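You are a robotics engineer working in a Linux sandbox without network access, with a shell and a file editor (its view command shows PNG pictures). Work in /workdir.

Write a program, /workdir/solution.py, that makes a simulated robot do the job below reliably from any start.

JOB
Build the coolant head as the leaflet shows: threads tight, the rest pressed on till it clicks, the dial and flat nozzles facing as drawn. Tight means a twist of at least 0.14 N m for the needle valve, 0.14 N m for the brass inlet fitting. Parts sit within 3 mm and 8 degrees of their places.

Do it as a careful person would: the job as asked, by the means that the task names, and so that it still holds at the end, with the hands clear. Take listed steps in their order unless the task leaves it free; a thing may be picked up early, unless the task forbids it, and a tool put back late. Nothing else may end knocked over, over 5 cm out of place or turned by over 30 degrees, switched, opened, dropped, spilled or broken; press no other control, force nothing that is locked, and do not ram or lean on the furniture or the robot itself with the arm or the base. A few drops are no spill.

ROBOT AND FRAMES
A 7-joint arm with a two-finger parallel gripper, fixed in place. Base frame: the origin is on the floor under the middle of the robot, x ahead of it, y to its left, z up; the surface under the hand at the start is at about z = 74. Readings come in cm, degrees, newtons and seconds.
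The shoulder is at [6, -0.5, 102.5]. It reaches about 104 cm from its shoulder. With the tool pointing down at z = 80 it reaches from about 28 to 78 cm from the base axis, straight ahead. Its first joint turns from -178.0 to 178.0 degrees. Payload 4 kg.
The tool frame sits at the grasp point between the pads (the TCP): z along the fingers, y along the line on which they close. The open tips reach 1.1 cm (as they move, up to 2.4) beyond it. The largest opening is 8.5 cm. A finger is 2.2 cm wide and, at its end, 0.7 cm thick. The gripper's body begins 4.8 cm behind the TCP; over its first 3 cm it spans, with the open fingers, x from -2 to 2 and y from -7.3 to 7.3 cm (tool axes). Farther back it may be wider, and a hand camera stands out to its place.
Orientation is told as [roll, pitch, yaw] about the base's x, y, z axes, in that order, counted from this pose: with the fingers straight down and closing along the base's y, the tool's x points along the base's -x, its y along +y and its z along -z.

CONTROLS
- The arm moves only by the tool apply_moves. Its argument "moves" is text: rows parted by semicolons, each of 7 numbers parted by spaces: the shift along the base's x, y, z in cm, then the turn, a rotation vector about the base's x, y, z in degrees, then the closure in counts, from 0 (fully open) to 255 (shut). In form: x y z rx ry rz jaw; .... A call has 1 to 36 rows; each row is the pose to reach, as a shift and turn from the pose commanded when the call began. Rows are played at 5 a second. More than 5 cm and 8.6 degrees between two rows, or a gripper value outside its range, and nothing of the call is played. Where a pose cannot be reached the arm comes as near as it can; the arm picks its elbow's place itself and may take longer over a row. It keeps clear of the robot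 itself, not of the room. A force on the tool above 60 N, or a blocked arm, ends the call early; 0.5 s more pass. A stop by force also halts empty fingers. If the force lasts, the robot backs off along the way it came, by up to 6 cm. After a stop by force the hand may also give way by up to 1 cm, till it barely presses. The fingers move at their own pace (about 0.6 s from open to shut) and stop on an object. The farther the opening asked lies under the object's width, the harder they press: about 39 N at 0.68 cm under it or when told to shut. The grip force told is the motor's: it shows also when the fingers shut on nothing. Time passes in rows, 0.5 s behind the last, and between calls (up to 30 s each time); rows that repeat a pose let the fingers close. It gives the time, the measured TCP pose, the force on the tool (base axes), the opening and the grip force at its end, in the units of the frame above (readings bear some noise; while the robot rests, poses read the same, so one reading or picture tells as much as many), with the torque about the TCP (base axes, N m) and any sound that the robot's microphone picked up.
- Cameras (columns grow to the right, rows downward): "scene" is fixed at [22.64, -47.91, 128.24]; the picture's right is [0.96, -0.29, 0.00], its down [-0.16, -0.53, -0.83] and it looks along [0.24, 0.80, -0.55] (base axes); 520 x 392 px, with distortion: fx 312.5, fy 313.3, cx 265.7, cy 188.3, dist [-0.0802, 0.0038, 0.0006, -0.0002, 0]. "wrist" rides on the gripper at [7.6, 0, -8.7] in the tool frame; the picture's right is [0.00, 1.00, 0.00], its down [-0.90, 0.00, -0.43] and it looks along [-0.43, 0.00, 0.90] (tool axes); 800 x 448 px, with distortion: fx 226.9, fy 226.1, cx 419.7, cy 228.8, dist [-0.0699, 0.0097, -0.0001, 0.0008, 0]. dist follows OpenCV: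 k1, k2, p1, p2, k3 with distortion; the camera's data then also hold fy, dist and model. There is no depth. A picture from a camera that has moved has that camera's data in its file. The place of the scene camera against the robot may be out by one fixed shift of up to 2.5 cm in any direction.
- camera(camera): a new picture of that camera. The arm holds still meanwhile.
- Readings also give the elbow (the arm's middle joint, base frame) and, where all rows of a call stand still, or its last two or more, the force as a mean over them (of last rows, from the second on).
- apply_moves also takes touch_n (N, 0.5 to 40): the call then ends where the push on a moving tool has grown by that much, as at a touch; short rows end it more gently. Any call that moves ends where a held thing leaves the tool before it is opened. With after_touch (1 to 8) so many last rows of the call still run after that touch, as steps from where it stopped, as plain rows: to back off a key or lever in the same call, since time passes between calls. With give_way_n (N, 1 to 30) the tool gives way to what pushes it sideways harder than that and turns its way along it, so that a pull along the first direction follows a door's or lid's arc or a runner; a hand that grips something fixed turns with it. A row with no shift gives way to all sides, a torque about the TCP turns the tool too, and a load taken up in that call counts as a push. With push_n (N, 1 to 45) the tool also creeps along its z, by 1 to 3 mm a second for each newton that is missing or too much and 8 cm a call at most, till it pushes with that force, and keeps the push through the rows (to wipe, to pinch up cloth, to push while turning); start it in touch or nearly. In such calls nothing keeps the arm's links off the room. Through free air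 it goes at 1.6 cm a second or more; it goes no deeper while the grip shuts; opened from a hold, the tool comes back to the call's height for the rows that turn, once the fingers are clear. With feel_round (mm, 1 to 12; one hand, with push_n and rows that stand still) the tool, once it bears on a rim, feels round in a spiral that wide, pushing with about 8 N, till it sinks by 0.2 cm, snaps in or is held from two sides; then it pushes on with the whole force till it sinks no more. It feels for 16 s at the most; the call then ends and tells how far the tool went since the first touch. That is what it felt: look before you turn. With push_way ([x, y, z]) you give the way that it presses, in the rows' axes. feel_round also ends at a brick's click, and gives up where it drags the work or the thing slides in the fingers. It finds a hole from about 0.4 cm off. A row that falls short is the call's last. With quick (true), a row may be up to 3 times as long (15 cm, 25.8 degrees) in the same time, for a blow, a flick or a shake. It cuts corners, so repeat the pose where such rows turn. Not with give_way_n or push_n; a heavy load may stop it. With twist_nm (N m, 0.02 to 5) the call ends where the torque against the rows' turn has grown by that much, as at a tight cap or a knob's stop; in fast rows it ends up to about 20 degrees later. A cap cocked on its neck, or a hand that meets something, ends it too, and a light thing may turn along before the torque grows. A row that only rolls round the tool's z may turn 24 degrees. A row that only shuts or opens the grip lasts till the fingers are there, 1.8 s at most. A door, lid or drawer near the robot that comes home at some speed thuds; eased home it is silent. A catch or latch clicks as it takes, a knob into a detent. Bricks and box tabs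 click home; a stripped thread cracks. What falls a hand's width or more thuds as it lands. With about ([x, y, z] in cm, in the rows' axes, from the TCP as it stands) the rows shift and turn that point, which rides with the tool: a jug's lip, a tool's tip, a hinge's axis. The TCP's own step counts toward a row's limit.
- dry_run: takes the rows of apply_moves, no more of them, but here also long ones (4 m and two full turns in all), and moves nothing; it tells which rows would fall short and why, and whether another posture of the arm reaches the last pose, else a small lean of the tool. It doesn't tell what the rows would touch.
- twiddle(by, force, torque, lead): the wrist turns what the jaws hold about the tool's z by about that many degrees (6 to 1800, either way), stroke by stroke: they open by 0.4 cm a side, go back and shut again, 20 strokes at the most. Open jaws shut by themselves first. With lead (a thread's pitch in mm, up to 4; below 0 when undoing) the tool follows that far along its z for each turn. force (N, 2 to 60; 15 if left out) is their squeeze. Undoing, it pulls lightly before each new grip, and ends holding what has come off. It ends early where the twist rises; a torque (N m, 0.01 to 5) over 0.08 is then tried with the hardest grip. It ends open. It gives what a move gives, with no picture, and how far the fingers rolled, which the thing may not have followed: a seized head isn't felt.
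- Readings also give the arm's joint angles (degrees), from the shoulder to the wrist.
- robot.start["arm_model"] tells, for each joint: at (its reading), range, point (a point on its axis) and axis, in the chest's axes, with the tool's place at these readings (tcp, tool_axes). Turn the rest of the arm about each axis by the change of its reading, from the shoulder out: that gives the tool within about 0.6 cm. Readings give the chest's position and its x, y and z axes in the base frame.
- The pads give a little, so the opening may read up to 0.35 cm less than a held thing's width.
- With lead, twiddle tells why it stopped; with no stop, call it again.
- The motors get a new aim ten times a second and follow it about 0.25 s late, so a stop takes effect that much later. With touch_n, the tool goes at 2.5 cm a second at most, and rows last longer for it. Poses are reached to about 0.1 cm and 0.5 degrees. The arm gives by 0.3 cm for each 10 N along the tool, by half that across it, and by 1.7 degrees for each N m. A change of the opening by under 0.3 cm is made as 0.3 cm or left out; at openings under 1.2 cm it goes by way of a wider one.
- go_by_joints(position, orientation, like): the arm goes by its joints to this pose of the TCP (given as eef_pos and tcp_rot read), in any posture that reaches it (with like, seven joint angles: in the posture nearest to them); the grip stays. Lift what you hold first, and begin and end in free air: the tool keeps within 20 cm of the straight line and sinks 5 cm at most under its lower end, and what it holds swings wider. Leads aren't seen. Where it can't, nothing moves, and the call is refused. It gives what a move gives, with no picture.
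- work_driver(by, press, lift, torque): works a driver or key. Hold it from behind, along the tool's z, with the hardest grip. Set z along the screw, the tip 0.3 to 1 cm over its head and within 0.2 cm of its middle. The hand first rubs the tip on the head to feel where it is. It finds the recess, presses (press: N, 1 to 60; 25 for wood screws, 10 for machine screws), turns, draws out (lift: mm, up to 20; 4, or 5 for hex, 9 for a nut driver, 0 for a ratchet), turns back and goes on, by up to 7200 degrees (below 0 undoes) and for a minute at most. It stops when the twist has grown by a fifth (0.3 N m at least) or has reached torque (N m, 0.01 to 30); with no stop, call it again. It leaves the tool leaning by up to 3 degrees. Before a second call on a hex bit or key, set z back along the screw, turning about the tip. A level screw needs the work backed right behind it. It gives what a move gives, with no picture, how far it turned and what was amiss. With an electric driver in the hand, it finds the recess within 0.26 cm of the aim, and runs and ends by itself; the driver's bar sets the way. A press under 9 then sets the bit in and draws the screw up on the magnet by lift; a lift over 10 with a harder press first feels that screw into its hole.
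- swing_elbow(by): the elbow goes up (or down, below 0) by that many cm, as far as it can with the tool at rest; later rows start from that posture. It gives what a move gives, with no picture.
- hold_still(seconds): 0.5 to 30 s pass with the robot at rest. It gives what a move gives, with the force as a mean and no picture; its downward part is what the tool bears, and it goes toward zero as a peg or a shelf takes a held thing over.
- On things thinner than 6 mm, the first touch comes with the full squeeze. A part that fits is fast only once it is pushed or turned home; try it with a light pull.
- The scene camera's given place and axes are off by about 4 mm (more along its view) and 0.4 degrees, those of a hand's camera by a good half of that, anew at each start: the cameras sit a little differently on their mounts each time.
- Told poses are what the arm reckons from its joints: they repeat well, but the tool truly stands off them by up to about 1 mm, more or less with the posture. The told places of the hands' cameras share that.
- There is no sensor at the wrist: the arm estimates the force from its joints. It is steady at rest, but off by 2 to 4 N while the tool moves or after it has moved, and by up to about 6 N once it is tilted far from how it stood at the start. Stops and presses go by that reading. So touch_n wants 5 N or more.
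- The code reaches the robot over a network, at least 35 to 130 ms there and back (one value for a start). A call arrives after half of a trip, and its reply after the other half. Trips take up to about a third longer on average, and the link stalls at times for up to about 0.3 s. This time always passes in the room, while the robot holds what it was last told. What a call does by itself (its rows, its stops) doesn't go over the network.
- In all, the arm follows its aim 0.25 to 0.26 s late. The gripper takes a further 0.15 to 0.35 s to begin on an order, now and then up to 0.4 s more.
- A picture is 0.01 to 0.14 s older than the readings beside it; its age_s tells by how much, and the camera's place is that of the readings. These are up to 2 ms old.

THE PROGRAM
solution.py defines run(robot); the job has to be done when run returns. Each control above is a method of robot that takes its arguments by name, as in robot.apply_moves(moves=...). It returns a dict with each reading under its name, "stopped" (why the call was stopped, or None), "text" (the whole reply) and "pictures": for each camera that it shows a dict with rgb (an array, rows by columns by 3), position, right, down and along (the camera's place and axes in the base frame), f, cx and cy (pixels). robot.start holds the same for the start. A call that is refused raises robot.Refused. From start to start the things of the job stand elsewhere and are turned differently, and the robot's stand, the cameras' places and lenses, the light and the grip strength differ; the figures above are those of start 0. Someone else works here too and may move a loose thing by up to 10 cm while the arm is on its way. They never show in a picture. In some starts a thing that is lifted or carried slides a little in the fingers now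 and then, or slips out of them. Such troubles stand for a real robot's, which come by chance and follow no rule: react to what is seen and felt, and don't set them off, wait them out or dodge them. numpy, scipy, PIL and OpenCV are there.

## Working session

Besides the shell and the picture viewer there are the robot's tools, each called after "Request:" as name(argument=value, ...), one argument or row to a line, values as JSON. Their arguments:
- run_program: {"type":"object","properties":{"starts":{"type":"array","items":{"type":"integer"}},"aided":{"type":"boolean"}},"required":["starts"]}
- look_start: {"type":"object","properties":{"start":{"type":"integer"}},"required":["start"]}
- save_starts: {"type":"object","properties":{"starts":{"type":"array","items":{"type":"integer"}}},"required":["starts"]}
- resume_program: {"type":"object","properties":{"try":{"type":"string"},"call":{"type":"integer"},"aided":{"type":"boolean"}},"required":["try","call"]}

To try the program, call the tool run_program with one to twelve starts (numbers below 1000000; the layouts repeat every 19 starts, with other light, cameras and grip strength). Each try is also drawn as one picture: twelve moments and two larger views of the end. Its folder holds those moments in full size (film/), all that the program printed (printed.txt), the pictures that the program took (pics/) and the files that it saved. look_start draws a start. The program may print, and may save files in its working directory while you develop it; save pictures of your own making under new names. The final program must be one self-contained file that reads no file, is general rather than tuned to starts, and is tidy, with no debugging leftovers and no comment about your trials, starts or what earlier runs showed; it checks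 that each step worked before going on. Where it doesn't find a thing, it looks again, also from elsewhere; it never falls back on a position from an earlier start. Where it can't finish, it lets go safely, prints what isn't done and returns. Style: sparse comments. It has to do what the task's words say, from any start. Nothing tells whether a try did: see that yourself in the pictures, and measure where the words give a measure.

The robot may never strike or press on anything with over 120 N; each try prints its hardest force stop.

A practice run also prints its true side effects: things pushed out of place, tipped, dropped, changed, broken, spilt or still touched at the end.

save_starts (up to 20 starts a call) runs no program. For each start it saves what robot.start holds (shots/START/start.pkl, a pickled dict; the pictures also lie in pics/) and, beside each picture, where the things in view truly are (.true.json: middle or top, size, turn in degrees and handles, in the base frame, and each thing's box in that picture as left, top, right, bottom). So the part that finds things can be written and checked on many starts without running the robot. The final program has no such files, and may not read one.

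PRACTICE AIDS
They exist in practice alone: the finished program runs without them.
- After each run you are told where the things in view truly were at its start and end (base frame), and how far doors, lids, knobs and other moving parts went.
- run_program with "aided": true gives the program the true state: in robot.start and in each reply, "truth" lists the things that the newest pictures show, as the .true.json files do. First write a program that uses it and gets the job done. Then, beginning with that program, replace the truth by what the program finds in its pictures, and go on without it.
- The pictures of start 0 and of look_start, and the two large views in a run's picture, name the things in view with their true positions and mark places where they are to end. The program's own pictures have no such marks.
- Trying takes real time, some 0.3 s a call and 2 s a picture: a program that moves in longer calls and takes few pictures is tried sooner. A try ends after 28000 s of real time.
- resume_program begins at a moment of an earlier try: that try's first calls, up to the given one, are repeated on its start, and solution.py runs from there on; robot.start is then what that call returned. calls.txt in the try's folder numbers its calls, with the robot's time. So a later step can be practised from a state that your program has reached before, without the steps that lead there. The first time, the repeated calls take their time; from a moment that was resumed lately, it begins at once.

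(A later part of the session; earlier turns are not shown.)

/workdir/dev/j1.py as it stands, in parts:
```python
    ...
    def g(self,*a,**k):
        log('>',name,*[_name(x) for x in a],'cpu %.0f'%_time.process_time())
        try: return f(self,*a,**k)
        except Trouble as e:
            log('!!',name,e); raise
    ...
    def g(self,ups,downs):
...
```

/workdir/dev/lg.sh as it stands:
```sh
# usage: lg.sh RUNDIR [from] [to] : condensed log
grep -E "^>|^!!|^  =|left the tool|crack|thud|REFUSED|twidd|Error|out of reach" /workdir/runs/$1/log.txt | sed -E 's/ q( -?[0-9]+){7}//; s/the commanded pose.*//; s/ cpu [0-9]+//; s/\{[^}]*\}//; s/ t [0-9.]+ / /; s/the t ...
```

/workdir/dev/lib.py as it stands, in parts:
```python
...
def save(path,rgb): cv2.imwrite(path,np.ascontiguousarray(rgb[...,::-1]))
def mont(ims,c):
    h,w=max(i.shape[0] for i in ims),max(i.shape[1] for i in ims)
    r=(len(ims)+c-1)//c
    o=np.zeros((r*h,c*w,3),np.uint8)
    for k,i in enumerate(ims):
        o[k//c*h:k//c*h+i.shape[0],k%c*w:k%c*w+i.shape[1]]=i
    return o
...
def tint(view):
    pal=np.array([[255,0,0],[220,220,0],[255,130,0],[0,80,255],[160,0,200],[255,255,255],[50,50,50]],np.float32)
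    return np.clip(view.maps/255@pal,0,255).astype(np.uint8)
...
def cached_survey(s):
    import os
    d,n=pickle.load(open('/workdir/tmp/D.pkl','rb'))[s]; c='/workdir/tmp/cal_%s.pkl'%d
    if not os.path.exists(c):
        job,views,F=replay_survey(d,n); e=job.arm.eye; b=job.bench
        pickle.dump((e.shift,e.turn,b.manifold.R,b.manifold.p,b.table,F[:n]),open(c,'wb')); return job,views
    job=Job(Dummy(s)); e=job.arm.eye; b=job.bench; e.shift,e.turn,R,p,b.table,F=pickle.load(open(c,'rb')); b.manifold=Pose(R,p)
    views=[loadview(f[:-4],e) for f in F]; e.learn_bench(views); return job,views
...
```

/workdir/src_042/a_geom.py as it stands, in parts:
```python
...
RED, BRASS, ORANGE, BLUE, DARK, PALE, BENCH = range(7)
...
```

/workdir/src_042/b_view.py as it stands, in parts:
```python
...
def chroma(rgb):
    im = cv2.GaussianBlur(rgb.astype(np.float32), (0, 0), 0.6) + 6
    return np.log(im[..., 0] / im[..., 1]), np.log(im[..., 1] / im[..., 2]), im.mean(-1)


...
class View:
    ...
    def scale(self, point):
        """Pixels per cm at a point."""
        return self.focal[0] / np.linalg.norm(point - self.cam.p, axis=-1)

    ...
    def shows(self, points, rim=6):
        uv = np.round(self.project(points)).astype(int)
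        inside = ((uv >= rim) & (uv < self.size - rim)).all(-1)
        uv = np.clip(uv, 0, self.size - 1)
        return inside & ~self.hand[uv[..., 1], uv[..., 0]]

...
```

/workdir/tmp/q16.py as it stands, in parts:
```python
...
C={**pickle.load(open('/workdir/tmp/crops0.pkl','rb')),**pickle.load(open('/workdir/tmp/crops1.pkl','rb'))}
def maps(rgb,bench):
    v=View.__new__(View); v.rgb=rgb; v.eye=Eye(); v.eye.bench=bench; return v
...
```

```bash
cd /workdir; cat src/c_arm.py src/e_plan.py; cat tmp/q13.py; cat tmp/q15.py; cat tmp/q16.py
```

```text
# ---------------------------------------------------------------- the arm

class Trouble(Exception):
    """A step did not work out."""


class Chain:
    """Kinematics from the robot's own description of its joints."""

    def __init__(self, start, tool):
        model = start["arm_model"]
        chest = Pose(np.array(start["chest axes"]).T, start["chest position"])
        self.home, self.limits, self.tool = np.radians(model["at"]), np.radians(model["range"]), tool
        self.points = chest(model["point"])
        self.axes = np.array([unit(chest.R @ a) for a in model["axis"]])
        self.shoulder = np.r_[self.points[0, :2], self.points[1, 2]]
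        joints = [self.shoulder, self.points[3], self.points[5], tool.p]
        self.upper, self.fore, self.palm = np.linalg.norm(np.diff(joints, axis=0), axis=1)

    def forward(self, q):
        """For rows of joint angles: the tool's place and axes, and the joints' places and axes."""
        R, t, points, axes = np.tile(np.eye(3), (len(q), 1, 1)), np.zeros((len(q), 3)), [], []
        for j in range(7):
            points.append(R @ self.points[j] + t)
            axes.append(R @ self.axes[j])
            R = R @ Rotation.from_rotvec(np.outer(q[:, j] - self.home[j], self.axes[j])).as_matrix()
            t = points[-1] - R @ self.points[j]
        return R @ self.tool.p + t, R @ self.tool.R, np.stack(points, 1), np.stack(axes, 1)

    def solve(self, pose, q):
        """Rows of joint angles brought to a pose, and which of them got there."""
        for _ in range(30):
            p, R, points, axes = self.forward(q)
            error = np.c_[(pose.p - p) / 30, Rotation.from_matrix(pose.R @ R.transpose(0, 2, 1)).as_rotvec()]
            there = np.linalg.norm(error, axis=1) < 0.003
            if there.all():
                break
            Jt = np.concatenate([np.cross(axes, p[:, None] - points) / 30, axes], 2)
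            dq = (Jt @ np.linalg.solve(Jt.transpose(0, 2, 1) @ Jt + 1e-3 * np.eye(6), error[..., None]))[..., 0]
            dq *= np.minimum(1, 0.5 / (np.abs(dq).max(1, keepdims=True) + 1e-9))
            q = np.clip(q + dq, self.limits[:, 0] + .06, self.limits[:, 1] - .06)
        return q, there

    def postures(self, poses, near):
        """Joint angles for the first pose from which the others follow, the most comfortable first."""
        spread = np.random.default_rng(0).uniform(-1, 1, (90, 7)) * np.radians([40, 20, 50, 30, 160, 60, 170])
        q = np.vstack([np.radians([azimuth(poses[-1].p - self.shoulder), 35, 0, 85, 0, 60, 0]) + spread, near])
        q[:5, 1:] = np.radians([[45, 0, 80, 0, 55, twist] for twist in (-140, -70, 0, 70, 140)])
        q[:5, 0] = np.radians(azimuth(poses[-1].p - self.shoulder))
        strain = np.zeros(len(q))
        for k, pose in enumerate(poses[::-1]):
            new, there = self.solve(pose, q)
            used = (new - self.limits.mean(1)) / (np.ptp(self.limits, axis=1) / 2)
            strain = np.maximum(strain, (used ** 8).sum(1) + .5 * new[:, 2] ** 2 + .06 * new[:, 4] ** 2
                                + .5 * np.exp(-(new[:, 5] / .25) ** 2) + .15 * (new[:, 5] < 0) + bool(k) * ((new - q) ** 2).sum(1))
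            q, strain = new[there], strain[there]
            if not len(q):
                break
        return q[np.argsort(strain + 0.015 * ((q - near) ** 2).sum(1))]

    def ease(self, pose):
        """Roughly how many degrees the tightest joint has left at a pose."""
        wrist = pose.p - self.palm * pose.R[:, 2]
        span = np.linalg.norm(wrist - self.shoulder)
        if not 20 < span < self.upper + self.fore - 0.3:
            return -99.0
        n = (wrist - self.shoulder) / span
        along = (self.upper ** 2 - self.fore ** 2 + span ** 2) / (2 * span)
        up, side = unit(Z - n * n[2]), unit([n[1], -n[0], 0])
        swing = np.radians([[0], [-20], [20], [-40], [40]])
        uppers = along * n + np.sqrt(self.upper ** 2 - along ** 2) * (np.cos(swing) * up + np.sin(swing) * side)
        fores = (wrist - self.shoulder - uppers) / self.fore
        bend = angle(fores[0], uppers[0])
        flex = np.degrees(np.arccos(np.clip(fores @ pose.R[:, 2], -1, 1)))
        limits = np.degrees(self.limits[:, 1])
        return float(min(limits[5] - flex.min() - 3, limits[3] - bend - 2, (bend - 9) * 1.2))


def between(a, b, step, turn):
    """Poses along the straight way from a to b, without a."""
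    vec = rotvec(b.R @ a.R.T)
    n = int(max(1, np.ceil(np.linalg.norm(b.p - a.p) / step), np.ceil(np.linalg.norm(vec) / turn)))
    return [Pose(spin(vec * k / n) @ a.R, a.p + (b.p - a.p) * k / n) for k in range(1, n + 1)]


def closure(gap):
    return int(round(np.interp(gap, [0, 1.8, 2.66, 4.22, FULL_GAP], [255, 200, 175, 130, 0])))


class Arm:
    """The robot's calls; pose is where the tool is measured to be, goal where it is told to be."""

    def __init__(self, robot):
        self.robot, self.eye, self.clicked, self.pops = robot, Eye(), False, []
        self.note(robot.start)
        self.jaw, self.goal = 0, self.pose
        self.chain = Chain(robot.start, self.pose)

    def note(self, reply):
        R = Rotation.from_euler("xyz", reply["tcp_rot"], degrees=True).as_matrix() @ FINGERS_DOWN
        self.reply, self.pose, self.gap = reply, Pose(R, reply["eef_pos"]), reply["finger_gap"]
        self.joints, self.stopped = np.radians(reply["joint angles"]), reply.get("stopped")
        self.clicked |= bool(re.search("heard.*(snap|click)", reply["text"]))
        self.pops += [self.pose.p] * bool(re.search("heard.*pop", reply["text"]))

    def said(self, phrase):
        return phrase in self.reply["text"].lower()

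    def near(self, pose, shift, turn):
        return np.linalg.norm(pose.p - self.pose.p) < shift and turn_between(pose.R, self.pose.R) < turn

    def play(self, poses, **options):
        """One call of rows; False if it stopped or fell short. A push leaves the aim beyond the tool, so it is reset."""
        rows = [np.r_[pose.p - self.goal.p, rotvec(pose.R @ self.goal.R.T)] for pose in poses]
        moves = "; ".join(" ".join(f"{v:.3f}" for v in row) + f" {self.jaw}" for row in rows)
        self.note(self.robot.apply_moves(moves=moves, **options))
        done = not self.stopped and not self.said("out of reach")
        self.goal = poses[-1] if done else self.pose
        if done and "push_n" in options:
            self.jump(self.pose, self.joints)
        return done

    def slide(self, *way, step=2.0, turn=6.0, **options):
        rows = [row for a, b in zip((self.goal,) + way, way) for row in between(a, b, step, turn)]
        return all(self.play(rows[k:k + 20], **options) for k in range(0, len(rows), 20))

    def settle(self, pose):
        """In free air: takes out what is left between the commanded and the measured pose."""
        for _ in range(2):
            if not self.near(pose, 0.15, 0.8):
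                self.goal = self.pose
                self.slide(pose)
        return self.near(pose, 0.3, 1.6)

    def jump(self, pose, posture):
        angles = Rotation.from_matrix(pose.R @ FINGERS_DOWN).as_euler("xyz", degrees=True)
        try:
            self.note(self.robot.go_by_joints(position=pose.p.tolist(), orientation=angles.tolist(),
                                              like=np.degrees(posture).tolist()))
        except self.robot.Refused:
            self.stopped = None
            return False
        there = not self.stopped and self.near(pose, 0.6, 2.5)
        self.goal = pose if there else self.pose
        return there

    def swing(self, posture, stretch=45.0):
        """Goes straight by the joints, in stretches short enough for the robot not to pick a way of its own."""
        stops = np.linspace(self.joints, posture, int(np.degrees(np.abs(posture - self.joints).max()) / stretch) + 2)[1:]
        return all(self.jump(Pose(R, p), q) or (stretch > 10 and not self.stopped and self.swing(q, stretch / 3))
                   for q, p, R in zip(stops, *self.chain.forward(stops)[:2]))

    def fingers(self, gap):
        if closure(gap) != self.jaw:
            self.jaw = closure(gap)
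            self.play([self.goal] * 3)

    def twiddle(self, **options):
        self.note(self.robot.twiddle(**options))
        self.goal, self.jaw = self.pose, closure(self.gap)
        return abs(self.reply.get("fingers rolled", 0.0))

    def look(self):
        return View(self.robot.camera(camera="wrist")["pictures"]["wrist"], self.eye, self.pose, self.gap)


# ---------------------------------------------------------------- getting about

class Pilot:
    """Moves the hand, and what it holds, clear of everything on the bench."""

    def __init__(self, arm, bench):
        self.arm, self.bench, self.chain = arm, bench, arm.chain
        self.relief = self.outline = None

    def links_clear(self, relief, q):
        joints = self.chain.forward(q)[2]
        line = joints[:, 3, None] + np.linspace(0, 1, 12)[:, None] * (joints[:, 5] - joints[:, 3])[:, None]
        return relief.clear(line[:, :, None] + np.vstack([ring(5.0, 0.0, 8), ring(3.5, -3.5, 6), [-5 * Z]]))

    def postures(self, *poses):
        relief = self.bench.relief()
        return [q for q in self.chain.postures(poses, self.arm.joints)[:30] if self.links_clear(relief, q[None])]

    def line_clear(self, a, b):
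        return self.relief.clear(np.array([pose(self.outline) for pose in [a] + between(a, b, 1.0, 4.0)]))

    def swing_clear(self, a, b):
        """Whether the joints may go straight from one posture to another."""
        q = np.linspace(a, b, int(np.abs(b - a).max() / 0.035) + 2)
        p, R = self.chain.forward(q)[:2]
        return self.links_clear(self.relief, q) and self.relief.clear(self.outline @ R.transpose(0, 2, 1) + p[:, None])

    def exits(self, pose, q):
        """Ways up from a pose into free air, each with the posture at its end. They slant beside something tall."""
        way, inward = [pose], heading(azimuth(self.chain.shoulder - pose.p))
        found, least = [(way, q)], min(6, self.chain.ease(pose) - 2)
        for rise in (2, 2, 3, 3, 4, 5, 6):
            beside = not self.relief.clear(np.maximum(way[-1](self.outline), [-np.inf, -np.inf, self.bench.table + 24]))
            for drift, ease in ((0, least), (0.8, least), (-0.8, least), (0, -10))[beside:]:
                end = way[-1] + rise * (Z + drift * inward)
                new, there = self.chain.solve(end, q[None])
                free = not drift or (self.relief.room(end(self.outline)) > 0.4 if beside else self.line_clear(way[-1], end))
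                if free and there[0] and self.chain.ease(end) >= ease:
                    way, q = way + [end], new[0]
                    found.append((way, q))
                    break
            else:
                break
        return [(way, q) for way, q in found if self.relief.clear(way[-1](self.outline))]

    def through(self, ups, vias, downs):
        up = next((up for up, a in ups if self.swing_clear(a, vias[0])), None)
        down, b = next(((down, b) for down, b in downs if up and self.swing_clear(vias[-1], b)), (None, None))
        return down and (up[1:], [*vias, b], down[::-1])

    def low_route(self, ups, downs):
        """Turns the hand as the joints would on their straight way, but keeps it low and goes in short stretches."""
        a, b = ups[0][1], downs[0][1]
        ends = self.chain.forward(np.array([a, b]))[0]
        q = np.linspace(a, b, 4 * int(max(np.abs(b - a).max() / 0.45, apart(*ends) / 8)) + 9)
        p, R = np.linspace(*ends, len(q)), self.chain.forward(q)[1]
        lack = ndimage.maximum_filter1d(self.relief.lack(self.outline @ R.transpose(0, 2, 1) + p[:, None]).max(1), 9)
        for spare in (1.5, 4.0):
            vias = self.chain.solve(Pose(R[4:-1:4], (p + np.outer(np.maximum(0, lack + spare), Z))[4:-1:4]), q[4:-1:4])[0]
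            route = all(map(self.swing_clear, vias, vias[1:])) and self.through(ups, vias, downs)
            if route:
                return route
        return None

    def route(self, ups, downs):
        """The way up, the postures to pass through, and the way down."""
        for (up, a), (down, b) in sorted(itertools.product(ups, downs), key=lambda pair: len(pair[0][0] + pair[1][0])):
            if self.swing_clear(a, b):
                return up[1:], [b], down[::-1]
        for share, bend in itertools.product((0.5, 0.0, 1.0), ([15, 0, 85, 0, 80], [20, 0, 100, 0, 0], [0, 0, 90, 0, 45])):
            via = ups[0][1] + share * (downs[0][1] - ups[0][1])
            via[1:6] = np.radians(bend) + [0, 0, 0, via[4], 0]
            route = self.through(ups, [via], downs)
            if route:
                return route
        return None

    def travel(self, goal, *then, gap=None):
        """Takes the hand to a pose, opening it to gap, in a posture from which it can go on through the poses then."""
        arm, self.relief = self.arm, self.bench.relief()
        skins = [hand_skin(round(width, 1)) for width in {arm.gap, arm.gap if gap is None else gap}]
        load = [part.held(part.kind.points) for part in self.bench.parts if part.held]
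        self.outline = np.vstack([points[::every] for both in skins for points, every in zip(both, (7, 2))] + load)
        postures, choices = self.postures(goal, *then), []
        if postures and np.abs(postures[0] - arm.joints).max() < 0.4 and arm.near(goal, 8, 20) and self.line_clear(arm.pose, goal):
            return self.follow([], [], [goal], gap)
        for posture in postures:
            choices += [posture] * (len(choices) < 4 and all(np.abs(posture - q).max() > 0.5 for q in choices))
        for plan, posture in itertools.product([self.low_route] * bool(load) + [self.route], choices):
            ups, downs = self.exits(arm.pose, arm.joints), self.exits(goal, posture)
            route = ups and downs and plan(ups, downs)
            if route and self.follow(*route, gap):
                return True
        raise Trouble("there is no clear way for the hand")

    def follow(self, up, postures, down, gap):
        """Goes along a route; False if the robot turns a part of it down."""
        arm = self.arm
        arm.slide(*up)
        if gap is not None and not (up and arm.stopped):
            arm.fingers(gap)
        if (up and arm.stopped) or not all(arm.swing(posture) for posture in postures):
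            if arm.stopped:
                raise Trouble(f"on the way, {arm.stopped}")
            return False
        if not (arm.slide(*down[bool(postures):]) and arm.settle(down[-1])):
            raise Trouble(f"on the way, {arm.stopped or 'the hand fell short'}")
        return True
exec(open('/workdir/dev/lib.py').read())
job,views,F=replay_survey('046_start110'); b=job.bench
_id=Bench.identify
def idf(self,kind,spot,views,*skip):
    m=_id(self,kind,spot,views,*skip)
    if kind is STOPPER: print(spot,'like %.2f sight %.2f trust %.2f gain %.1f'%(m.likeness,m.sight,m.trust,m.gain),len(self.best_views(views,spot,3)))
    return m
Bench.identify=idf
job.scout.take_stock(views)
ims=[]
for p in ([85.2,63,75],[33.7,36.7,75]):
    p=np.array(p,float)
    for v in b.best_views(views,p,3):
        pose=resting(STOPPER,p[0],p[1],60,0,b.table)
        ims.append(overlay(v,STOPPER,pose,200,8)); ims.append(overlay(v,STOPPER,pose,200,8,tint(v)))
    while len(ims)%6: ims.append(np.zeros((200,200,3),np.uint8))
o=mont(ims,6); t=topmap(b,.5)
job,views,F=replay_survey('046_start111'); b=job.bench
def idf(self,kind,spot,views,*skip):
    m=_id(self,kind,spot,views,*skip)
    if kind is NOZZLES[3]: print(spot,'like %.2f sight %.2f trust %.2f gain %.1f'%(m.likeness,m.sight,m.trust,m.gain),len(self.best_views(views,spot,3)))
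    return m
Bench.identify=idf
job.scout.take_stock(views)
p=np.array([23.1,-27,75]); ims=[]
print('usable',b.usable[b.cells(p)],b.floor[b.cells(p)],[ (int(v.shows(p)),round(float(v.scale(p)),1)) for v in views])
for v in sorted([v for v in views if v.shows(p)],key=lambda v:-v.scale(p))[:3]:
    pose=resting(NOZZLES[3],p[0],p[1],71,16,b.table)
    ims.append(overlay(v,NOZZLES[3],pose,200,8)); ims.append(overlay(v,NOZZLES[3],pose,200,8,tint(v)))
save('/workdir/tmp/a.png',mont([o,mont(ims,6),np.hstack([t,topmap(b,.5)])],1)[[*range(600),*range(800,1150)]])
exec(open('/workdir/dev/lib.py').read())
D=pickle.load(open('/workdir/tmp/D.pkl','rb')); out={}
for s in sorted(D)[int(sys.argv[1])::2]:
    try: job,views=cached_survey(s)
    except Exception as e: print(s,repr(e)); continue
    out[s]={'bench':job.arm.eye.bench}
    for kind in (STOPPER,NOZZLES[3],NOZZLES[1],VALVE,INLET,HOSES[0]):
        p=true_places(s,kind)[0]; v=max([v for v in views if v.shows(p,16)],key=lambda v:v.scale(p)*unit(v.cam.p-p)[2]); u,w=np.round(v.project(p)).astype(int)
        out[s][kind.name]=np.pad(v.rgb,((30,30),(30,30),(0,0)))[w+6:w+54,u+6:u+54].copy()
pickle.dump(out,open('/workdir/tmp/crops%s.pkl'%sys.argv[1],'wb'))
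exec(open('/workdir/dev/lib.py').read())
C={**pickle.load(open('/workdir/tmp/crops0.pkl','rb')),**pickle.load(open('/workdir/tmp/crops1.pkl','rb'))}
def maps(rgb,bench):
    v=View.__new__(View); v.rgb=rgb; v.eye=Eye(); v.eye.bench=bench; return v
if __name__=='__main__':
  rows=[]
  for name,c in (('stopper',DARK),('fan nozzle',ORANGE)):
    ims=[]
    for s in sorted(C,key=lambda s:np.sort(maps(C[s][name],C[s]['bench']).maps[12:36,12:36,c].ravel())[-(45 if c==DARK else 160):].mean()):
        v=maps(C[s][name],C[s]['bench']); im=cv2.resize(np.vstack([v.rgb,tint(v)]),None,fx=2,fy=2,interpolation=cv2.INTER_NEAREST); cv2.putText(im,str(s),(1,11),0,.4,(255,255,255)); ims.append(im)
    rows.append(mont(ims[:26]+ims[-4:],15))
  save('/workdir/tmp/a.png',np.vstack(rows))
```

```bash
cd /workdir; cat src/f_grasp.py; cat dev/j1.py dev/ed.py dev/sm.sh
```

```text
# ---------------------------------------------------------------- choosing grips

HOVER = 4.5
FLARE = 2.7
DRAG = 3.0
THREADED = (VALVE, INLET)


class Grip:
    """Where the tool goes and how the part then sits in it; square if that is sure enough to fit the part."""

    def __init__(self, tool, pose, width, risk, square):
        self.tool, self.held, self.width, self.risk, self.square = tool, tool.inv() * pose, width, risk, square
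        self.opening, self.cost = FULL_GAP, 0.5 * (angle(tool.R[:, 2], -Z) / 45) ** 2


def loose_depth(kind):
    """How deep a part sinks into its seat before it is screwed or pressed."""
    return 0.0 if kind in NOZZLES else 0.75 if kind in THREADED else 1.3


def breadth(kind, held):
    return float(np.ptp(held(kind.points)[:, 1]))


def endwise(held):
    return angle(held.R[:, 2], -Z) < 20


def off_ground(tool, width, ground):
    tips = box((-1.1, 1.1), (-width / 2 - .72, width / 2 + .72), (tip_reach(width),))
    return tool + Z * max(0.0, ground + 0.2 - tool(tips)[:, 2].min())


def lying_width(kind, pose):
    return standing_width(kind) if kind is GAUGE and abs(pose.R[2, 1]) < 0.5 else kind.width


def by_zone(kind, pose, R, ground):
    """The tool's pose, with axes R, that has a lying part's zone between the pads, and the length of their touch."""
    (low, high), width = kind.zone, lying_width(kind, pose)
    tip = tip_reach(width)
    tool = Pose(R, pose(Z * (low + high) / 2) - R[:, 2] * (tip - 1.1))
    along = np.arange(-3, kind.length + 3, 0.02)
    for _ in range(3):
        tool = off_ground(tool, width, ground)
        x, _, z = tool.inv()(pose(along[:, None] * Z)).T
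        touch = along[(np.abs(x) < 1.1) & (z < tip) & (z > tip - 3.75)]
        if not len(touch):
            return tool, 0.0
        tool += pose.R[:, 2] * max(high - touch[-1], low - touch[0])
    return off_ground(tool, width, ground), np.ptp(touch)


def standing_width(kind):
    return {GAUGE: 2.2, INLET: 2.4}.get(kind, kind.width)


def by_crown(kind, pose, R):
    return Pose(R, pose(Z * (kind.crown + 1.1)) - R[:, 2] * (tip_reach(standing_width(kind)) - 1.1))


def square_grips(part, ground):
    """Grips across the part's axis, at the place meant for it."""
    kind, pose, axis = part.kind, part.pose, part.pose.R[:, 2]
    if part.lying:
        for tilt, bank in itertools.product((15, 28, 38, 45, 51, 57, 61, 64), (0,) if kind.flat else (0, -14, 14, -28, 28)):
            tool, touch = by_zone(kind, pose, spin(axis * bank) @ aim(azimuth(-axis), tilt), ground)
            if touch > 0.7:
                yield Grip(tool, pose, lying_width(kind, pose), abs(bank) / 30 + 3 * max(0, 1.3 - touch), True)
    else:
        for az, tilt in itertools.product(range(0, 360, 180 if kind.flat else 15), (0, 15, 30, 45, 58)):
            tool = by_crown(kind, pose, aim(azimuth(pose.R[:, 0]) + az, tilt))
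            yield Grip(off_ground(tool, standing_width(kind), ground), pose, standing_width(kind), 0.0, True)


def any_grips(part, ground):
    """Grips from any side and at any place where the pads find opposite faces of a lying part."""
    surface = part.pose(part.kind.surface)
    for az, tilt, lift in itertools.product(range(0, 360, 15), (-20, 0, 20, 40, 52, 62), (0, 0.4)):
        tool = Pose(aim(azimuth(part.pose.R[:, 2]) + az, tilt), part.pose(part.kind.mark) - 5 * Z)
        tool = off_ground(tool, 2.0, ground + lift)
        ahead = heading(azimuth(part.pose.R[:, 2]) + az)
        along = (surface - tool([0, 0, tip_reach(2.0) - 1.1])) @ ahead
        for shift in np.arange(along.min(), along.max(), max(0.4, np.ptp(along) / 15)):
            x, y, z = (tool + ahead * shift).inv()(surface).T
            outside = np.maximum(np.abs(x) - 1.1, z - tip_reach(2.0))
            sure, maybe = outside < -0.15, outside < 0.2
            if sure.sum() < 20 or not 0.9 < np.ptp(y[maybe]) < min(7.5, np.ptp(y[sure]) + 0.3):
                continue
            low, high = y[sure].min(), y[sure].max()
            a, b = (np.c_[x, z][sure & (np.abs(y - side) < 0.04)] for side in (low, high))
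            askew = np.linalg.norm(np.maximum(0, np.maximum(a.min(0) - b.max(0), b.min(0) - a.max(0)))) / (high - low)
            spread = min(np.linalg.norm(np.ptp(side, axis=0)) for side in (a, b))
            touch = (tool + ahead * shift)(np.insert((a.mean(0) + b.mean(0)) / 2, 1, 0))
            if askew < 0.45:
                centred = tool + ahead * shift + tool.R[:, 1] * (low + high) / 2 + tool.R[:, 2] * (tip_reach(2.0) - tip_reach(high - low))
                risk = 5 * askew + max(0, 1.3 - spread) + 2 * lift + abs((touch - part.pose(part.kind.mark)) @ ahead) / 2.5
                yield Grip(centred, part.pose, high - low, risk + 2 * (np.ptp(y[maybe]) - high + low), False)


class Planner:
    """Weighs poses of the hand by the room round it and by how far the joints are from their ends."""

    def __init__(self, pilot):
        self.pilot, self.bench, self.chain, self.tried = pilot, pilot.bench, pilot.chain, []

    def squeeze(self, relief, tool, gap):
        fingers, body = (tool(points) for points in hand_skin(round(gap, 1)))
        if fingers[:, 2].min() < self.bench.table + 0.1 or body[:, 2].min() < self.bench.table + 0.4:
            return np.inf
        room = min(relief.room(fingers), 0.7 * relief.room(body))
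        return np.interp(room, (.15, .3, .45, .75, 1.0), (3.0, 1.2, 0.5, 0.1, 0.0)) if room > 0.14 else np.inf

    def strain(self, *tools):
        ease = min(self.chain.ease(tool) for tool in tools)
        return max(0.0, 15 - ease) / 10 if ease > 0 else np.inf

    def failures(self, tool):
        return sum(apart(old.p, tool.p) < 1 and turn_between(old.R, tool.R) < 10 for old in self.tried)

    def grip(self, part, seat, near=None):
        """The best grip on a part: a square one to take it straight to its seat, or one to lay it down afresh."""
        ground = max(self.bench.table, part.pose(part.kind.points)[:, 2].min())
        squares = [grip for grip in square_grips(part, ground) if angle(grip.held.R[:, 2], -Z) < 68]
        direct = self.best(part, squares, seat, near) if seat and not part.propped else None
        if direct and direct.risk < 1.8:
            return direct
        fetch = self.best(part, list((any_grips if part.lying else square_grips)(part, ground)), None, near)
        return fetch if fetch and (not direct or fetch.risk + 1.0 < direct.risk) else direct

    def best(self, part, grips, seat, near):
        around, without, best = self.bench.relief(), self.bench.relief(part), None
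        for grip in grips:
            grip.square = seat is not None
            grip.risk += 1.5 * self.failures(grip.tool)
            grip.cost += 0.5 * (angle(grip.held.R[:, 2], -Z) / 45) ** 2 * grip.square
            grip.cost += min(0.4, turn_between(near.R, grip.tool.R) / 25) if near else 0
        for grip in sorted(grips, key=lambda grip: grip.risk + grip.cost):
            limit = best.risk + best.cost - grip.cost if best else np.inf
            grip.risk += self.strain(grip.tool, grip.tool + Z * HOVER) if grip.risk < limit else 0
            closed = self.squeeze(without, grip.tool, grip.width) if grip.risk < limit else np.inf
            if grip.risk + closed >= limit:
                continue
            openings = [(min(grip.width + spare, FULL_GAP), risk) for spare, risk in ((2.4, 0), (3.6, .05), (1.6, .2), (1.1, .6), (.7, 1.5))]
            risk, grip.opening = min(((max(closed, self.squeeze(without, grip.tool, gap)) + risk, gap) for gap, risk in openings
                                      if self.squeeze(around, grip.tool, gap) < np.inf), default=(np.inf, FULL_GAP))
            grip.risk += risk
            extra = np.inf if grip.risk >= limit else self.seating(part, grip, seat)[0] if seat else self.attitude(part.kind, grip)[0]
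            if grip.risk + extra < limit and self.pilot.postures(grip.tool + Z * HOVER, grip.tool):
                best, grip.cost = grip, grip.cost + extra
        return best

    def seating(self, part, grip, seat):
        """The cost and the tool's pose for putting a part's end at the mouth of its seat, and how deep it can go."""
        kind, options = part.kind, []
        relief = self.bench.relief(part, *[host for host in self.bench.parts if host.seat and apart(host.pose.p, seat.p) < 1])
        lowest = grip.held.inv()(hand_skin(round(grip.width, 1))[0])[:, 2].min()
        depth = kind.depth if kind in NOZZLES else min(kind.depth, lowest - 0.25)
        for yaw in range(-180, 180, 15):
            tool = seat * Pose(spin(Z * yaw), np.zeros(3)) * grip.held.inv()
            cost = self.strain(tool - Z * depth, tool + Z * 3) + abs(kind.turn_needed(yaw)) / 200 + self.failures(tool)
            cost += angle(tool.R[:, 2], unit(heading(azimuth(seat.p - self.chain.shoulder)) * 0.3 - Z)) / 200
            gaps = (grip.width, breadth(kind, grip.held) + 1.2)
            if depth > 0.74 and cost < np.inf and all(self.squeeze(relief, tool - Z * depth, gap) < np.inf for gap in gaps):
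                options.append((cost + max(self.squeeze(relief, tool - Z * (depth - 0.5), gap) for gap in gaps), tool, depth))
        options.sort(key=lambda option: option[0])
        return next((option for option in options[:4] if self.pilot.postures(option[1] + Z * 3, option[1] - Z * depth)), (np.inf, None, 0))

    def attitude(self, kind, grip):
        """The cost of laying a held part down, by how far it has to fall, and its pose for that over the origin."""
        fingers, body = hand_skin(round(grip.width, 1))
        options, slope = [], 25 * endwise(grip.held)
        for (lean, roll), more in itertools.product(ways_to_lie(kind), range(0, 360, 180 if kind.flat else 10)):
            pose = resting(kind, 0, 0, 0, lean - slope, 0, roll + more)
            tool = pose * grip.held.inv()
            lift = max(0.0, 0.18 - tool(fingers)[:, 2].min(), 0.6 - tool(body)[:, 2].min())
            options.append((3 * lift + tool.R[2, 2], lift, pose + Z * lift))
        _, lift, pose = min(options, key=lambda option: option[0])
        return lift if lift < 0.9 and not slope else np.inf, pose

    def laying(self, part, grip):
        """The tool's pose for laying a part where, and so that, it is easy to take again."""
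        kind, bench, relief = part.kind, self.bench, self.bench.relief(part)
        attitude = self.attitude(kind, grip)[1]
        free = relief.free[::5, ::5]
        reach, options = max(kind.mark[2], kind.length - kind.mark[2]), []
        for spot, room in zip(bench.grid(20)[free > reach + 1.5], free[free > reach + 1.5] - reach):
            cost = abs(apart(spot, self.chain.shoulder) - 50) / 12 + max(0, 7 - room) / 3
            cost += (apart(self.pilot.arm.pose.p, spot) + apart(spot, bench.manifold.p)) / 50
            cost += sum(1.0 for old in self.tried if apart(old.p, spot) < 6)
            options += [(cost + abs(abs(turn) - 110) / 60, spot, azimuth(spot - self.chain.shoulder) + turn) for turn in range(-170, 180, 20)]
        for _, spot, az in sorted(options, key=lambda option: option[0])[:1500]:
            tool = Pose(spin(Z * az), spot) * attitude * grip.held.inv()
            rest = resting(kind, *spot[:2], az, kind.lean, bench.table)
            again = by_zone(kind, rest, aim(az + 180, 45 + 0.6 * kind.lean), bench.table)[0]
            if self.strain(tool, tool + Z * HOVER, again, again + Z * HOVER) < 0.5 \
                    and max(self.squeeze(relief, tool, min(grip.width + 2, FULL_GAP)), self.squeeze(relief, again, 7.0)) < 0.2 \
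                    and self.pilot.postures(tool + Z * HOVER, tool):
                return tool
        raise Trouble(f"there is no place to lay the {kind.name}")

    def dragging(self, part):
        """The tool's poses and opening for drawing a lying part into the open under the fingertips, or None.

        Fingers that stand a little apart, astride the part, keep it from turning away.
        """
        relief, axis, options = self.bench.relief(part), part.pose.R[:, 2], []
        points, middle = part.pose(part.kind.surface), np.clip(part.kind.mark[2], *part.kind.zone)
        shifts = [DRAG * heading(azimuth(axis) + az) for az in range(0, 360, 15)]
        for shift in (shift for shift in shifts if all(relief.room(points + shift * share) for share in (.25, .5, 1))):
            gain = min(relief.bare_round(points + shift), 3) + abs(shift @ axis) / 2
            for off, az, tilt, gap in itertools.product((-.4, 0, .4), (0, 90, 180, 270), (0, 20, 35), (1.6, 1.2, 0.0)):
                R, spot = aim(azimuth(axis) + az, tilt), part.pose(Z * (middle + off))
                top = points[np.linalg.norm((points - spot)[:, :2], axis=1) < 1.1, 2].max() - gap / 5 - 0.2
                tool = off_ground(Pose(R, np.r_[spot[:2], top] - R[:, 2] * tip_reach(gap)), gap, top)
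                if not (gap and az % 180):
                    options.append((tilt / 20 + off + self.failures(tool) - gain - 2 * gap, tool, tool + shift, gap))
        for _, start, end, gap in sorted(options, key=lambda option: option[0])[:600]:
            way = [start] + between(start, end, 1.5, 9)
            if all(self.squeeze(relief, tool - Z * 0.3, gap) < np.inf for tool in way) and self.strain(start + Z * HOVER, *way) < 1 \
                    and self.pilot.postures(start + Z * HOVER, start, end):
                return start, end, gap
        return None

    def from_above(self, part, opening):
        """The tool's poses for taking a part that stands in its seat and for turning it as far as it needs."""
        kind, relief, options = part.kind, self.bench.relief(part), []
        turn = part.askew
        strokes = (-90, -45, 45, 90) if kind in THREADED else ()
        for az, tilt in itertools.product(range(0, 360, 180 if kind.flat else 15), (0, -15, 15, -30, 30, 45) if kind.flat else (0,)):
            tool = by_crown(kind, part.pose, aim(azimuth(part.pose.R[:, 0]) + az, tilt)) + Z * FLARE * (kind.flat and kind in NOZZLES)
            way = [tool.turned(Z * by, part.pose.p) for by in np.linspace(0, turn, int(abs(turn) / 15) + 2)]
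            cost = max(self.squeeze(relief, pose + Z * 0.3, opening) for pose in way + [tool.turned(Z * by, tool.p) for by in strokes])
            cost += self.strain(*way, tool + Z * HOVER) + abs(tilt) / (12 if kind in NOZZLES else 40) + self.failures(tool)
            options.append((cost + abs(wrap(azimuth(tool.R[:, 0]) - azimuth(tool.p - self.chain.shoulder))) / 200, way))
        for cost, way in sorted(options, key=lambda option: option[0]):
            if cost < np.inf and self.pilot.postures(way[0] + Z * HOVER, *way):
                return way
        raise Trouble(f"the {kind.name} cannot be reached from above")
import traceback as _tb
def _name(a):
    return a.kind.name if isinstance(a,Part) else a.name if isinstance(a,Kind) else 'G(r%.1f c%.1f t%.0f w%.1f o%.1f sq%d)'%(a.risk,a.cost,angle(a.tool.R[:,2],-Z),a.width,a.opening,a.square) if isinstance(a,Grip) else ''
def _wrap(cls,name):
    f=getattr(cls,name)
    def g(self,*a,**k):
        log('>',name,*[_name(x) for x in a],'cpu %.0f'%_time.process_time())
        try: return f(self,*a,**k)
        except Trouble as e:
            log('!!',name,e); raise
    setattr(cls,name,g)
for _c,_ns in ((Hand,'drag take lay_down insert fasten back_off square_up'),(Scout,'survey take_stock find_again'),(Job,'move_aside make_room')):
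    for _n in _ns.split(): _wrap(_c,_n)
_fit=fit; _last=[]
def fit(*a,**k):
    m=_fit(*a,**k); _last[:]=[m,a[0]]; _all.append(m); return m
_all=[]
_N=[0]
def _ov(view,kind,pose,size=160):
    uv=view.project(pose(kind.points)); c=(uv.min(0)+uv.max(0))/2; h=(uv.max(0)-uv.min(0)).max()/2+1.5*view.scale(pose.p); k=size/2/h
    im=cv2.warpAffine(np.ascontiguousarray(view.rgb),np.array([[k,0,size/2-k*c[0]],[0,k,size/2-k*c[1]]]),(size,size),flags=cv2.INTER_CUBIC)
    for _,v in kind.pieces: cv2.polylines(im,[cv2.convexHull(np.round(((view.project(pose(v))-c)*k+size/2)*16).astype(np.int32))],True,(0,255,0),1,cv2.LINE_AA,4)
    return im
_OV=[]
def _keep(view,kind,pose,text):
    im=_ov(view,kind,pose); cv2.putText(im,'%d %s'%(len(_OV),text),(2,12),0,.42,(255,0,255),1); _OV.append(im)
    o=np.zeros(((len(_OV)+9)//10*160,1600,3),np.uint8)
    for k,i in enumerate(_OV): o[k//10*160:k//10*160+160,k%10*160:k%10*160+160]=i
    cv2.imwrite('fits.jpg',o[...,::-1])
_refit=Scout.refit
def _r(self,part):
    old=part.pose; _all.clear()
    try: _refit(self,part)
    finally:
        m=next((m for m in _all if m.pose is part.pose),max(_all,key=lambda m:m.likeness)); k=part.kind
        if len(_all)>2 or len(_all)==2 and _all[1].likeness>_all[0].likeness: log('  = leans',*['%.3f'%x.likeness for x in _all])
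        log('  = refit',len(_OV),k.name,'like %.2f sight %.2f'%(m.likeness,m.sight),'mid',m.pose(k.middle),'moved',m.pose(k.mark)-old(k.mark),'turn %.1f'%turn_between(old.R,m.pose.R),'propped'*bool(part.propped))
        _keep(_last[1][0].view,k,m.pose,'%.2f'%m.likeness)
Scout.refit=_r
_ih=Scout.in_hand
def _i(self,part):
    old=self.arm.pose*part.held; h=part.held
    try: return _ih(self,part)
    finally:
        import pickle; v=_last[1][0].view; e=v.eye; t=self.arm.pose
        pickle.dump(dict(png=cv2.imencode('.png',v.rgb)[1],told=(v.told.R,v.told.p),focal=v.focal,centre=v.centre,dist=v.dist,eye=(e.shift,e.turn,e.bench),tool=(t.R,t.p),gap=v.gap,kind=KIT.index(part.kind),held=(h.R,h.p),
            seat=(_SEAT[0].R,_SEAT[0].p),hidden=np.packbits(self.bench.clutter(v,part.kind,old(part.kind.points).mean(0),part))),open('hand%03d.pkl'%len(_OV),'wb'))
        m=_last[0]; d=m.pose.p-old.p
        log('  = inhand',len(_OV),part.kind.name,'like %.2f -> %.2f (%.2f)'%(Match(_last[1],old).likeness,m.likeness,_all[-2].likeness),'lat %.2f ax %.2f'%(d@self.arm.pose.R[:,1],d[2]),'turn %.1f'%turn_between(old.R,m.pose.R))
        _keep(_last[1][0].view,part.kind,m.pose,'hand %.2f'%m.likeness)
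Scout.in_hand=_i
_ts=Scout.take_stock
def _t(self,views):
    r=_ts(self,views); log('  = stock',len(views),'missing',[k.name for k in r],'table %.2f'%self.bench.table,*['\n      %s %s %s'%(p.kind.name,p.middle,'propped'*bool(p.propped)) for p in self.bench.parts]); return r
Scout.take_stock=_t
_push=Hand.push
def _p(self,force,*w,**o):
    a=self.arm.pose.p; _push(self,force,*w,**o); d=self.arm.pose.p-a; y=self.arm.pose.R[:,1]
    log('  = push',force,'feel'*len(o),'lat %.2f rad %.2f dz %.2f'%(d@y,d@np.cross(y,Z),d[2]),'CLICK'*self.arm.clicked,'held'*self.arm.said('held from two'),'Fz',self.arm.reply['contact_force'][2],
        'sunk %.2f'%(_SEAT[0].p[2]-(self.arm.pose*self.part.held).p[2]) if self.part else '')
_SEAT=[None]; _os=Hand.over_seat
def _o(self,seat): _SEAT[0]=seat; return _os(self,seat)
Hand.over_seat=_o
_lg=Hand.let_go
def _l(self,gap):
    e=(self.arm.pose*self.part.held).p
    if _SEAT[0] and apart(e,_SEAT[0].p)<1.5: log('  = letgo end',e-_SEAT[0].p)
    return _lg(self,gap)
Hand.let_go=_l
_br=Scout.brightness
def _b(self,g,v,side):
    r=_br(self,g,v,side); log('  = bright',side,'%.2f'%r); return r
Scout.brightness=_b
Hand.push=_p
_run=run
def run(robot):
    try: _run(Spy(robot))
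    except Exception: log(_tb.format_exc()); print(_tb.format_exc()[-600:])
def _route(name):
    f=getattr(Pilot,name)
    def g(self,ups,downs):
        t=_time.process_time(); r=f(self,ups,downs)
        if any(p.held for p in self.bench.parts):
            q=np.array([ups[0][1]]+(r[1] if r else [downs[0][1]])); z=self.chain.forward(q)[0][:,2]
            log('  = route',name,'ok' if r else 'NO','dq',np.degrees(q[-1]-q[0]).round().astype(int),'z',*z.round().astype(int),'ends',*([round(w[-1].p[2]) for w in (r[0],r[2][::-1]) if w] if r else []),'%.1fs'%(_time.process_time()-t))
            if name=='low_route' and (not r or z.max()>max(z[0],z[-1])+14):
                import pickle,gzip; W=lambda ws:[([(p.R,p.p) for p in w],q) for w,q in ws]; c=dict(self.chain.__dict__); c['tool']=(c['tool'].R,c['tool'].p)
                pickle.dump(dict(chain=c,layers=self.relief.layers[:1],table=self.bench.table,outline=self.outline,ups=W(ups),downs=W(downs)),gzip.open('route%d.pkl'%len(_LOG),'wb',1))
        return r
    setattr(Pilot,name,g)
_route('route'); _route('low_route')
def sub(f,a,b,n=1):
    f='/workdir/'+f; s=open(f).read(); assert s.count(a)>=1,(f,a); assert n==0 or s.count(a)==1,('many',f,a); open(f,'w').write(s.replace(a,b))
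def repl(f,start,end,new):
    f='/workdir/'+f; s=open(f).read(); i=s.index(start); j=s.index(end,i+1) if end else len(s); open(f,'w').write(s[:i]+new+s[j:])
# usage: sm.sh RUN : troubles of each start
for d in /workdir/runs/$1_start*; do echo "== $(basename $d): $(tail -1 $d/printed.txt)"; sh /workdir/dev/lg.sh $(basename $d) | grep -E "^!!|left the tool|crack|thud|^> (drag|make_room|move_aside|find_again)|Error" | cut -c1-110 | sed -E 's/.*(the held thing left the tool|thud|crack).*/   \1/' | uniq -c | sed -E 's/^ +1 //; s/^ +//' | tr '\n' ';'; echo; done
```

```bash
cd /workdir; cat > tmp/q17.py <<'E'
exec(open('/workdir/tmp/q16.py').read().split("if __name__")[0])
rows=[]
for s in sorted(C):
    b=C[s]['bench']; rgb=C[s]['fan nozzle']; u,v,g=chroma(rgb); u=u-b[0]; v=v-b[1]; g=g/b[2]
    sc=(u+v)[12:36,12:36].ravel(); idx=np.argsort(-sc)[:140]
    px=rgb[12:36,12:36].reshape(-1,3)[idx]; m=maps(rgb,b).maps[12:36,12:36].reshape(-1,7)[idx]/255
    rows.append((m[:,ORANGE].mean(),s,b,np.median(px,0),np.median(u[12:36,12:36].ravel()[idx]),np.median(v[12:36,12:36].ravel()[idx]),np.median(g[12:36,12:36].ravel()[idx]),m.mean(0)[:3]))
for r in sorted(rows,key=lambda r:r[0])[:12]+sorted(rows,key=lambda r:r[0])[-4:]: print(r[1],'bench',r[2],'px',r[3],'u %.2f v %.2f g %.2f'%r[4:7],r[7])
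print(np.percentile([C[s]['bench'] for s in C],[0,10,50,90,100],axis=0))
for name in ('inlet fitting','needle valve','round nozzle','stub hose'):
  for s in (111,61,110,90):
    b=C[s]['bench']; rgb=C[s][name]; u,v,g=chroma(rgb); u=u-b[0]; v=v-b[1]; g=g/b[2]
    sc=(u+v)[12:36,12:36].ravel(); idx=np.argsort(-sc)[:60]
    px=rgb[12:36,12:36].reshape(-1,3)[idx]; m=maps(rgb,b).maps[12:36,12:36].reshape(-1,7)[idx]/255
    print(name,s,np.median(px,0),'u %.2f v %.2f g %.2f'%(np.median(u[12:36,12:36].ravel()[idx]),np.median(v[12:36,12:36].ravel()[idx]),np.median(g[12:36,12:36].ravel()[idx])),m.mean(0)[:3])
E
python3 tmp/q17.py
cat > tmp/q18.py <<'E'
exec(open('/workdir/dev/lib.py').read())
job,views=cached_survey(111)
p=np.array([23.1,-27,75])
V=sorted([v for v in views if v.shows(p)],key=lambda v:-v.scale(p))[:2]
save('/workdir/tmp/a.png',mont([V[0].rgb,tint(V[0]),V[1].rgb,views[2].rgb],2))
E
python3 tmp/q18.py
```

```text
111 bench [  0.16   0.18 144.15] px [238. 161. 110.] u 0.21 v 0.19 g 1.21 [0.   0.06 0.38]
81 bench [  0.18   0.23 113.97] px [199.  90.  36.] u 0.57 v 0.59 g 1.01 [0.03 0.   0.97]
100 bench [  0.15   0.18 103.61] px [186.5  85.   34. ] u 0.59 v 0.60 g 1.04 [0.01 0.   0.99]
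43 bench [  0.19   0.21 131.83] px [252. 119.  52.] u 0.53 v 0.53 g 1.12 [0.01 0.   0.99]
48 bench [ 0.1   0.14 81.16] px [174.  85.  35.] u 0.58 v 0.63 g 1.29 [0.01 0.   0.99]
61 bench [  0.11   0.19 146.64] px [247.  134.5  67. ] u 0.46 v 0.38 g 1.05 [0. 0. 1.]
19 bench [ 0.18  0.2  89.96] px [141.  60.  25.] u 0.62 v 0.54 g 0.90 [0. 0. 1.]
38 bench [  0.13   0.15 142.19] px [212. 100.  46.] u 0.60 v 0.56 g 0.88 [0. 0. 1.]
39 bench [  0.15   0.17 124.65] px [181.  81.  32.] u 0.61 v 0.65 g 0.83 [0. 0. 1.]
40 bench [  0.18   0.22 102.56] px [211.  96.  47.] u 0.56 v 0.41 g 1.21 [0. 0. 1.]
41 bench [  0.22   0.23 103.32] px [181.   77.5  32. ] u 0.59 v 0.54 g 1.01 [0. 0. 1.]
42 bench [  0.19   0.23 121.11] px [244. 115.  53.] u 0.53 v 0.45 g 1.19 [0. 0. 1.]
107 bench [  0.18   0.24 109.68] px [174.  74.  22.] u 0.63 v 0.82 g 0.87 [0. 0. 1.]
108 bench [ 0.15  0.23 78.78] px [126.   53.5  19. ] u 0.65 v 0.64 g 0.92 [0. 0. 1.]
109 bench [  0.19   0.2  104.16] px [159.5  69.   29. ] u 0.60 v 0.56 g 0.88 [0. 0. 1.]
110 bench [  0.23   0.26 104.07] px [194.   79.   26.5] u 0.62 v 0.70 g 1.02 [0. 0. 1.]
[[  0.1    0.14  78.78]
 [  0.14   0.18  99.97]
 [  0.18   0.21 115.98]
 [  0.22   0.25 142.43]
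 [  0.26   0.28 153.63]]
inlet fitting 111 [122.  92.  44.] u 0.07 v 0.48 g 0.63 [0. 1. 0.]
inlet fitting 61 [136.5  94.   34. ] u 0.18 v 0.67 g 0.64 [0. 1. 0.]
inlet fitting 110 [110.   73.5  24. ] u 0.10 v 0.65 g 0.75 [0. 1. 0.]
inlet fitting 90 [112.   74.5  31.5] u 0.12 v 0.44 g 0.81 [0.   0.97 0.  ]
needle valve 111 [166.5  56.5  39. ] u 0.95 v -0.09 g 0.64 [0.7  0.2  0.09]
needle valve 61 [178.5  42.   39.5] u 1.18 v -0.13 g 0.64 [0.75 0.15 0.1 ]
needle valve 110 [179.   42.5  32.5] u 1.07 v -0.09 g 0.85 [0.83 0.03 0.13]
needle valve 90 [97.5 18.  11. ] u 1.26 v 0.05 g 0.48 [1. 0. 0.]
round nozzle 111 [186.  81.  31.] u 0.62 v 0.65 g 0.73 [0. 0. 1.]
round nozzle 61 [197.5  92.5  39. ] u 0.60 v 0.55 g 0.79 [0. 0. 1.]
round nozzle 110 [193.5  80.   30. ] u 0.60 v 0.58 g 1.03 [0. 0. 1.]
round nozzle 90 [145.5  56.5  18.5] u 0.65 v 0.71 g 0.80 [0.01 0.   0.99]
stub hose 111 [200.   91.   38.5] u 0.59 v 0.57 g 0.80 [0. 0. 1.]
stub hose 61 [250.5 128.   56. ] u 0.52 v 0.54 g 1.03 [0. 0. 1.]
stub hose 110 [196.  84.  36.] u 0.56 v 0.44 g 1.06 [0. 0. 1.]
stub hose 90 [202.   90.   41.5] u 0.54 v 0.48 g 1.18 [0. 0. 1.]
```

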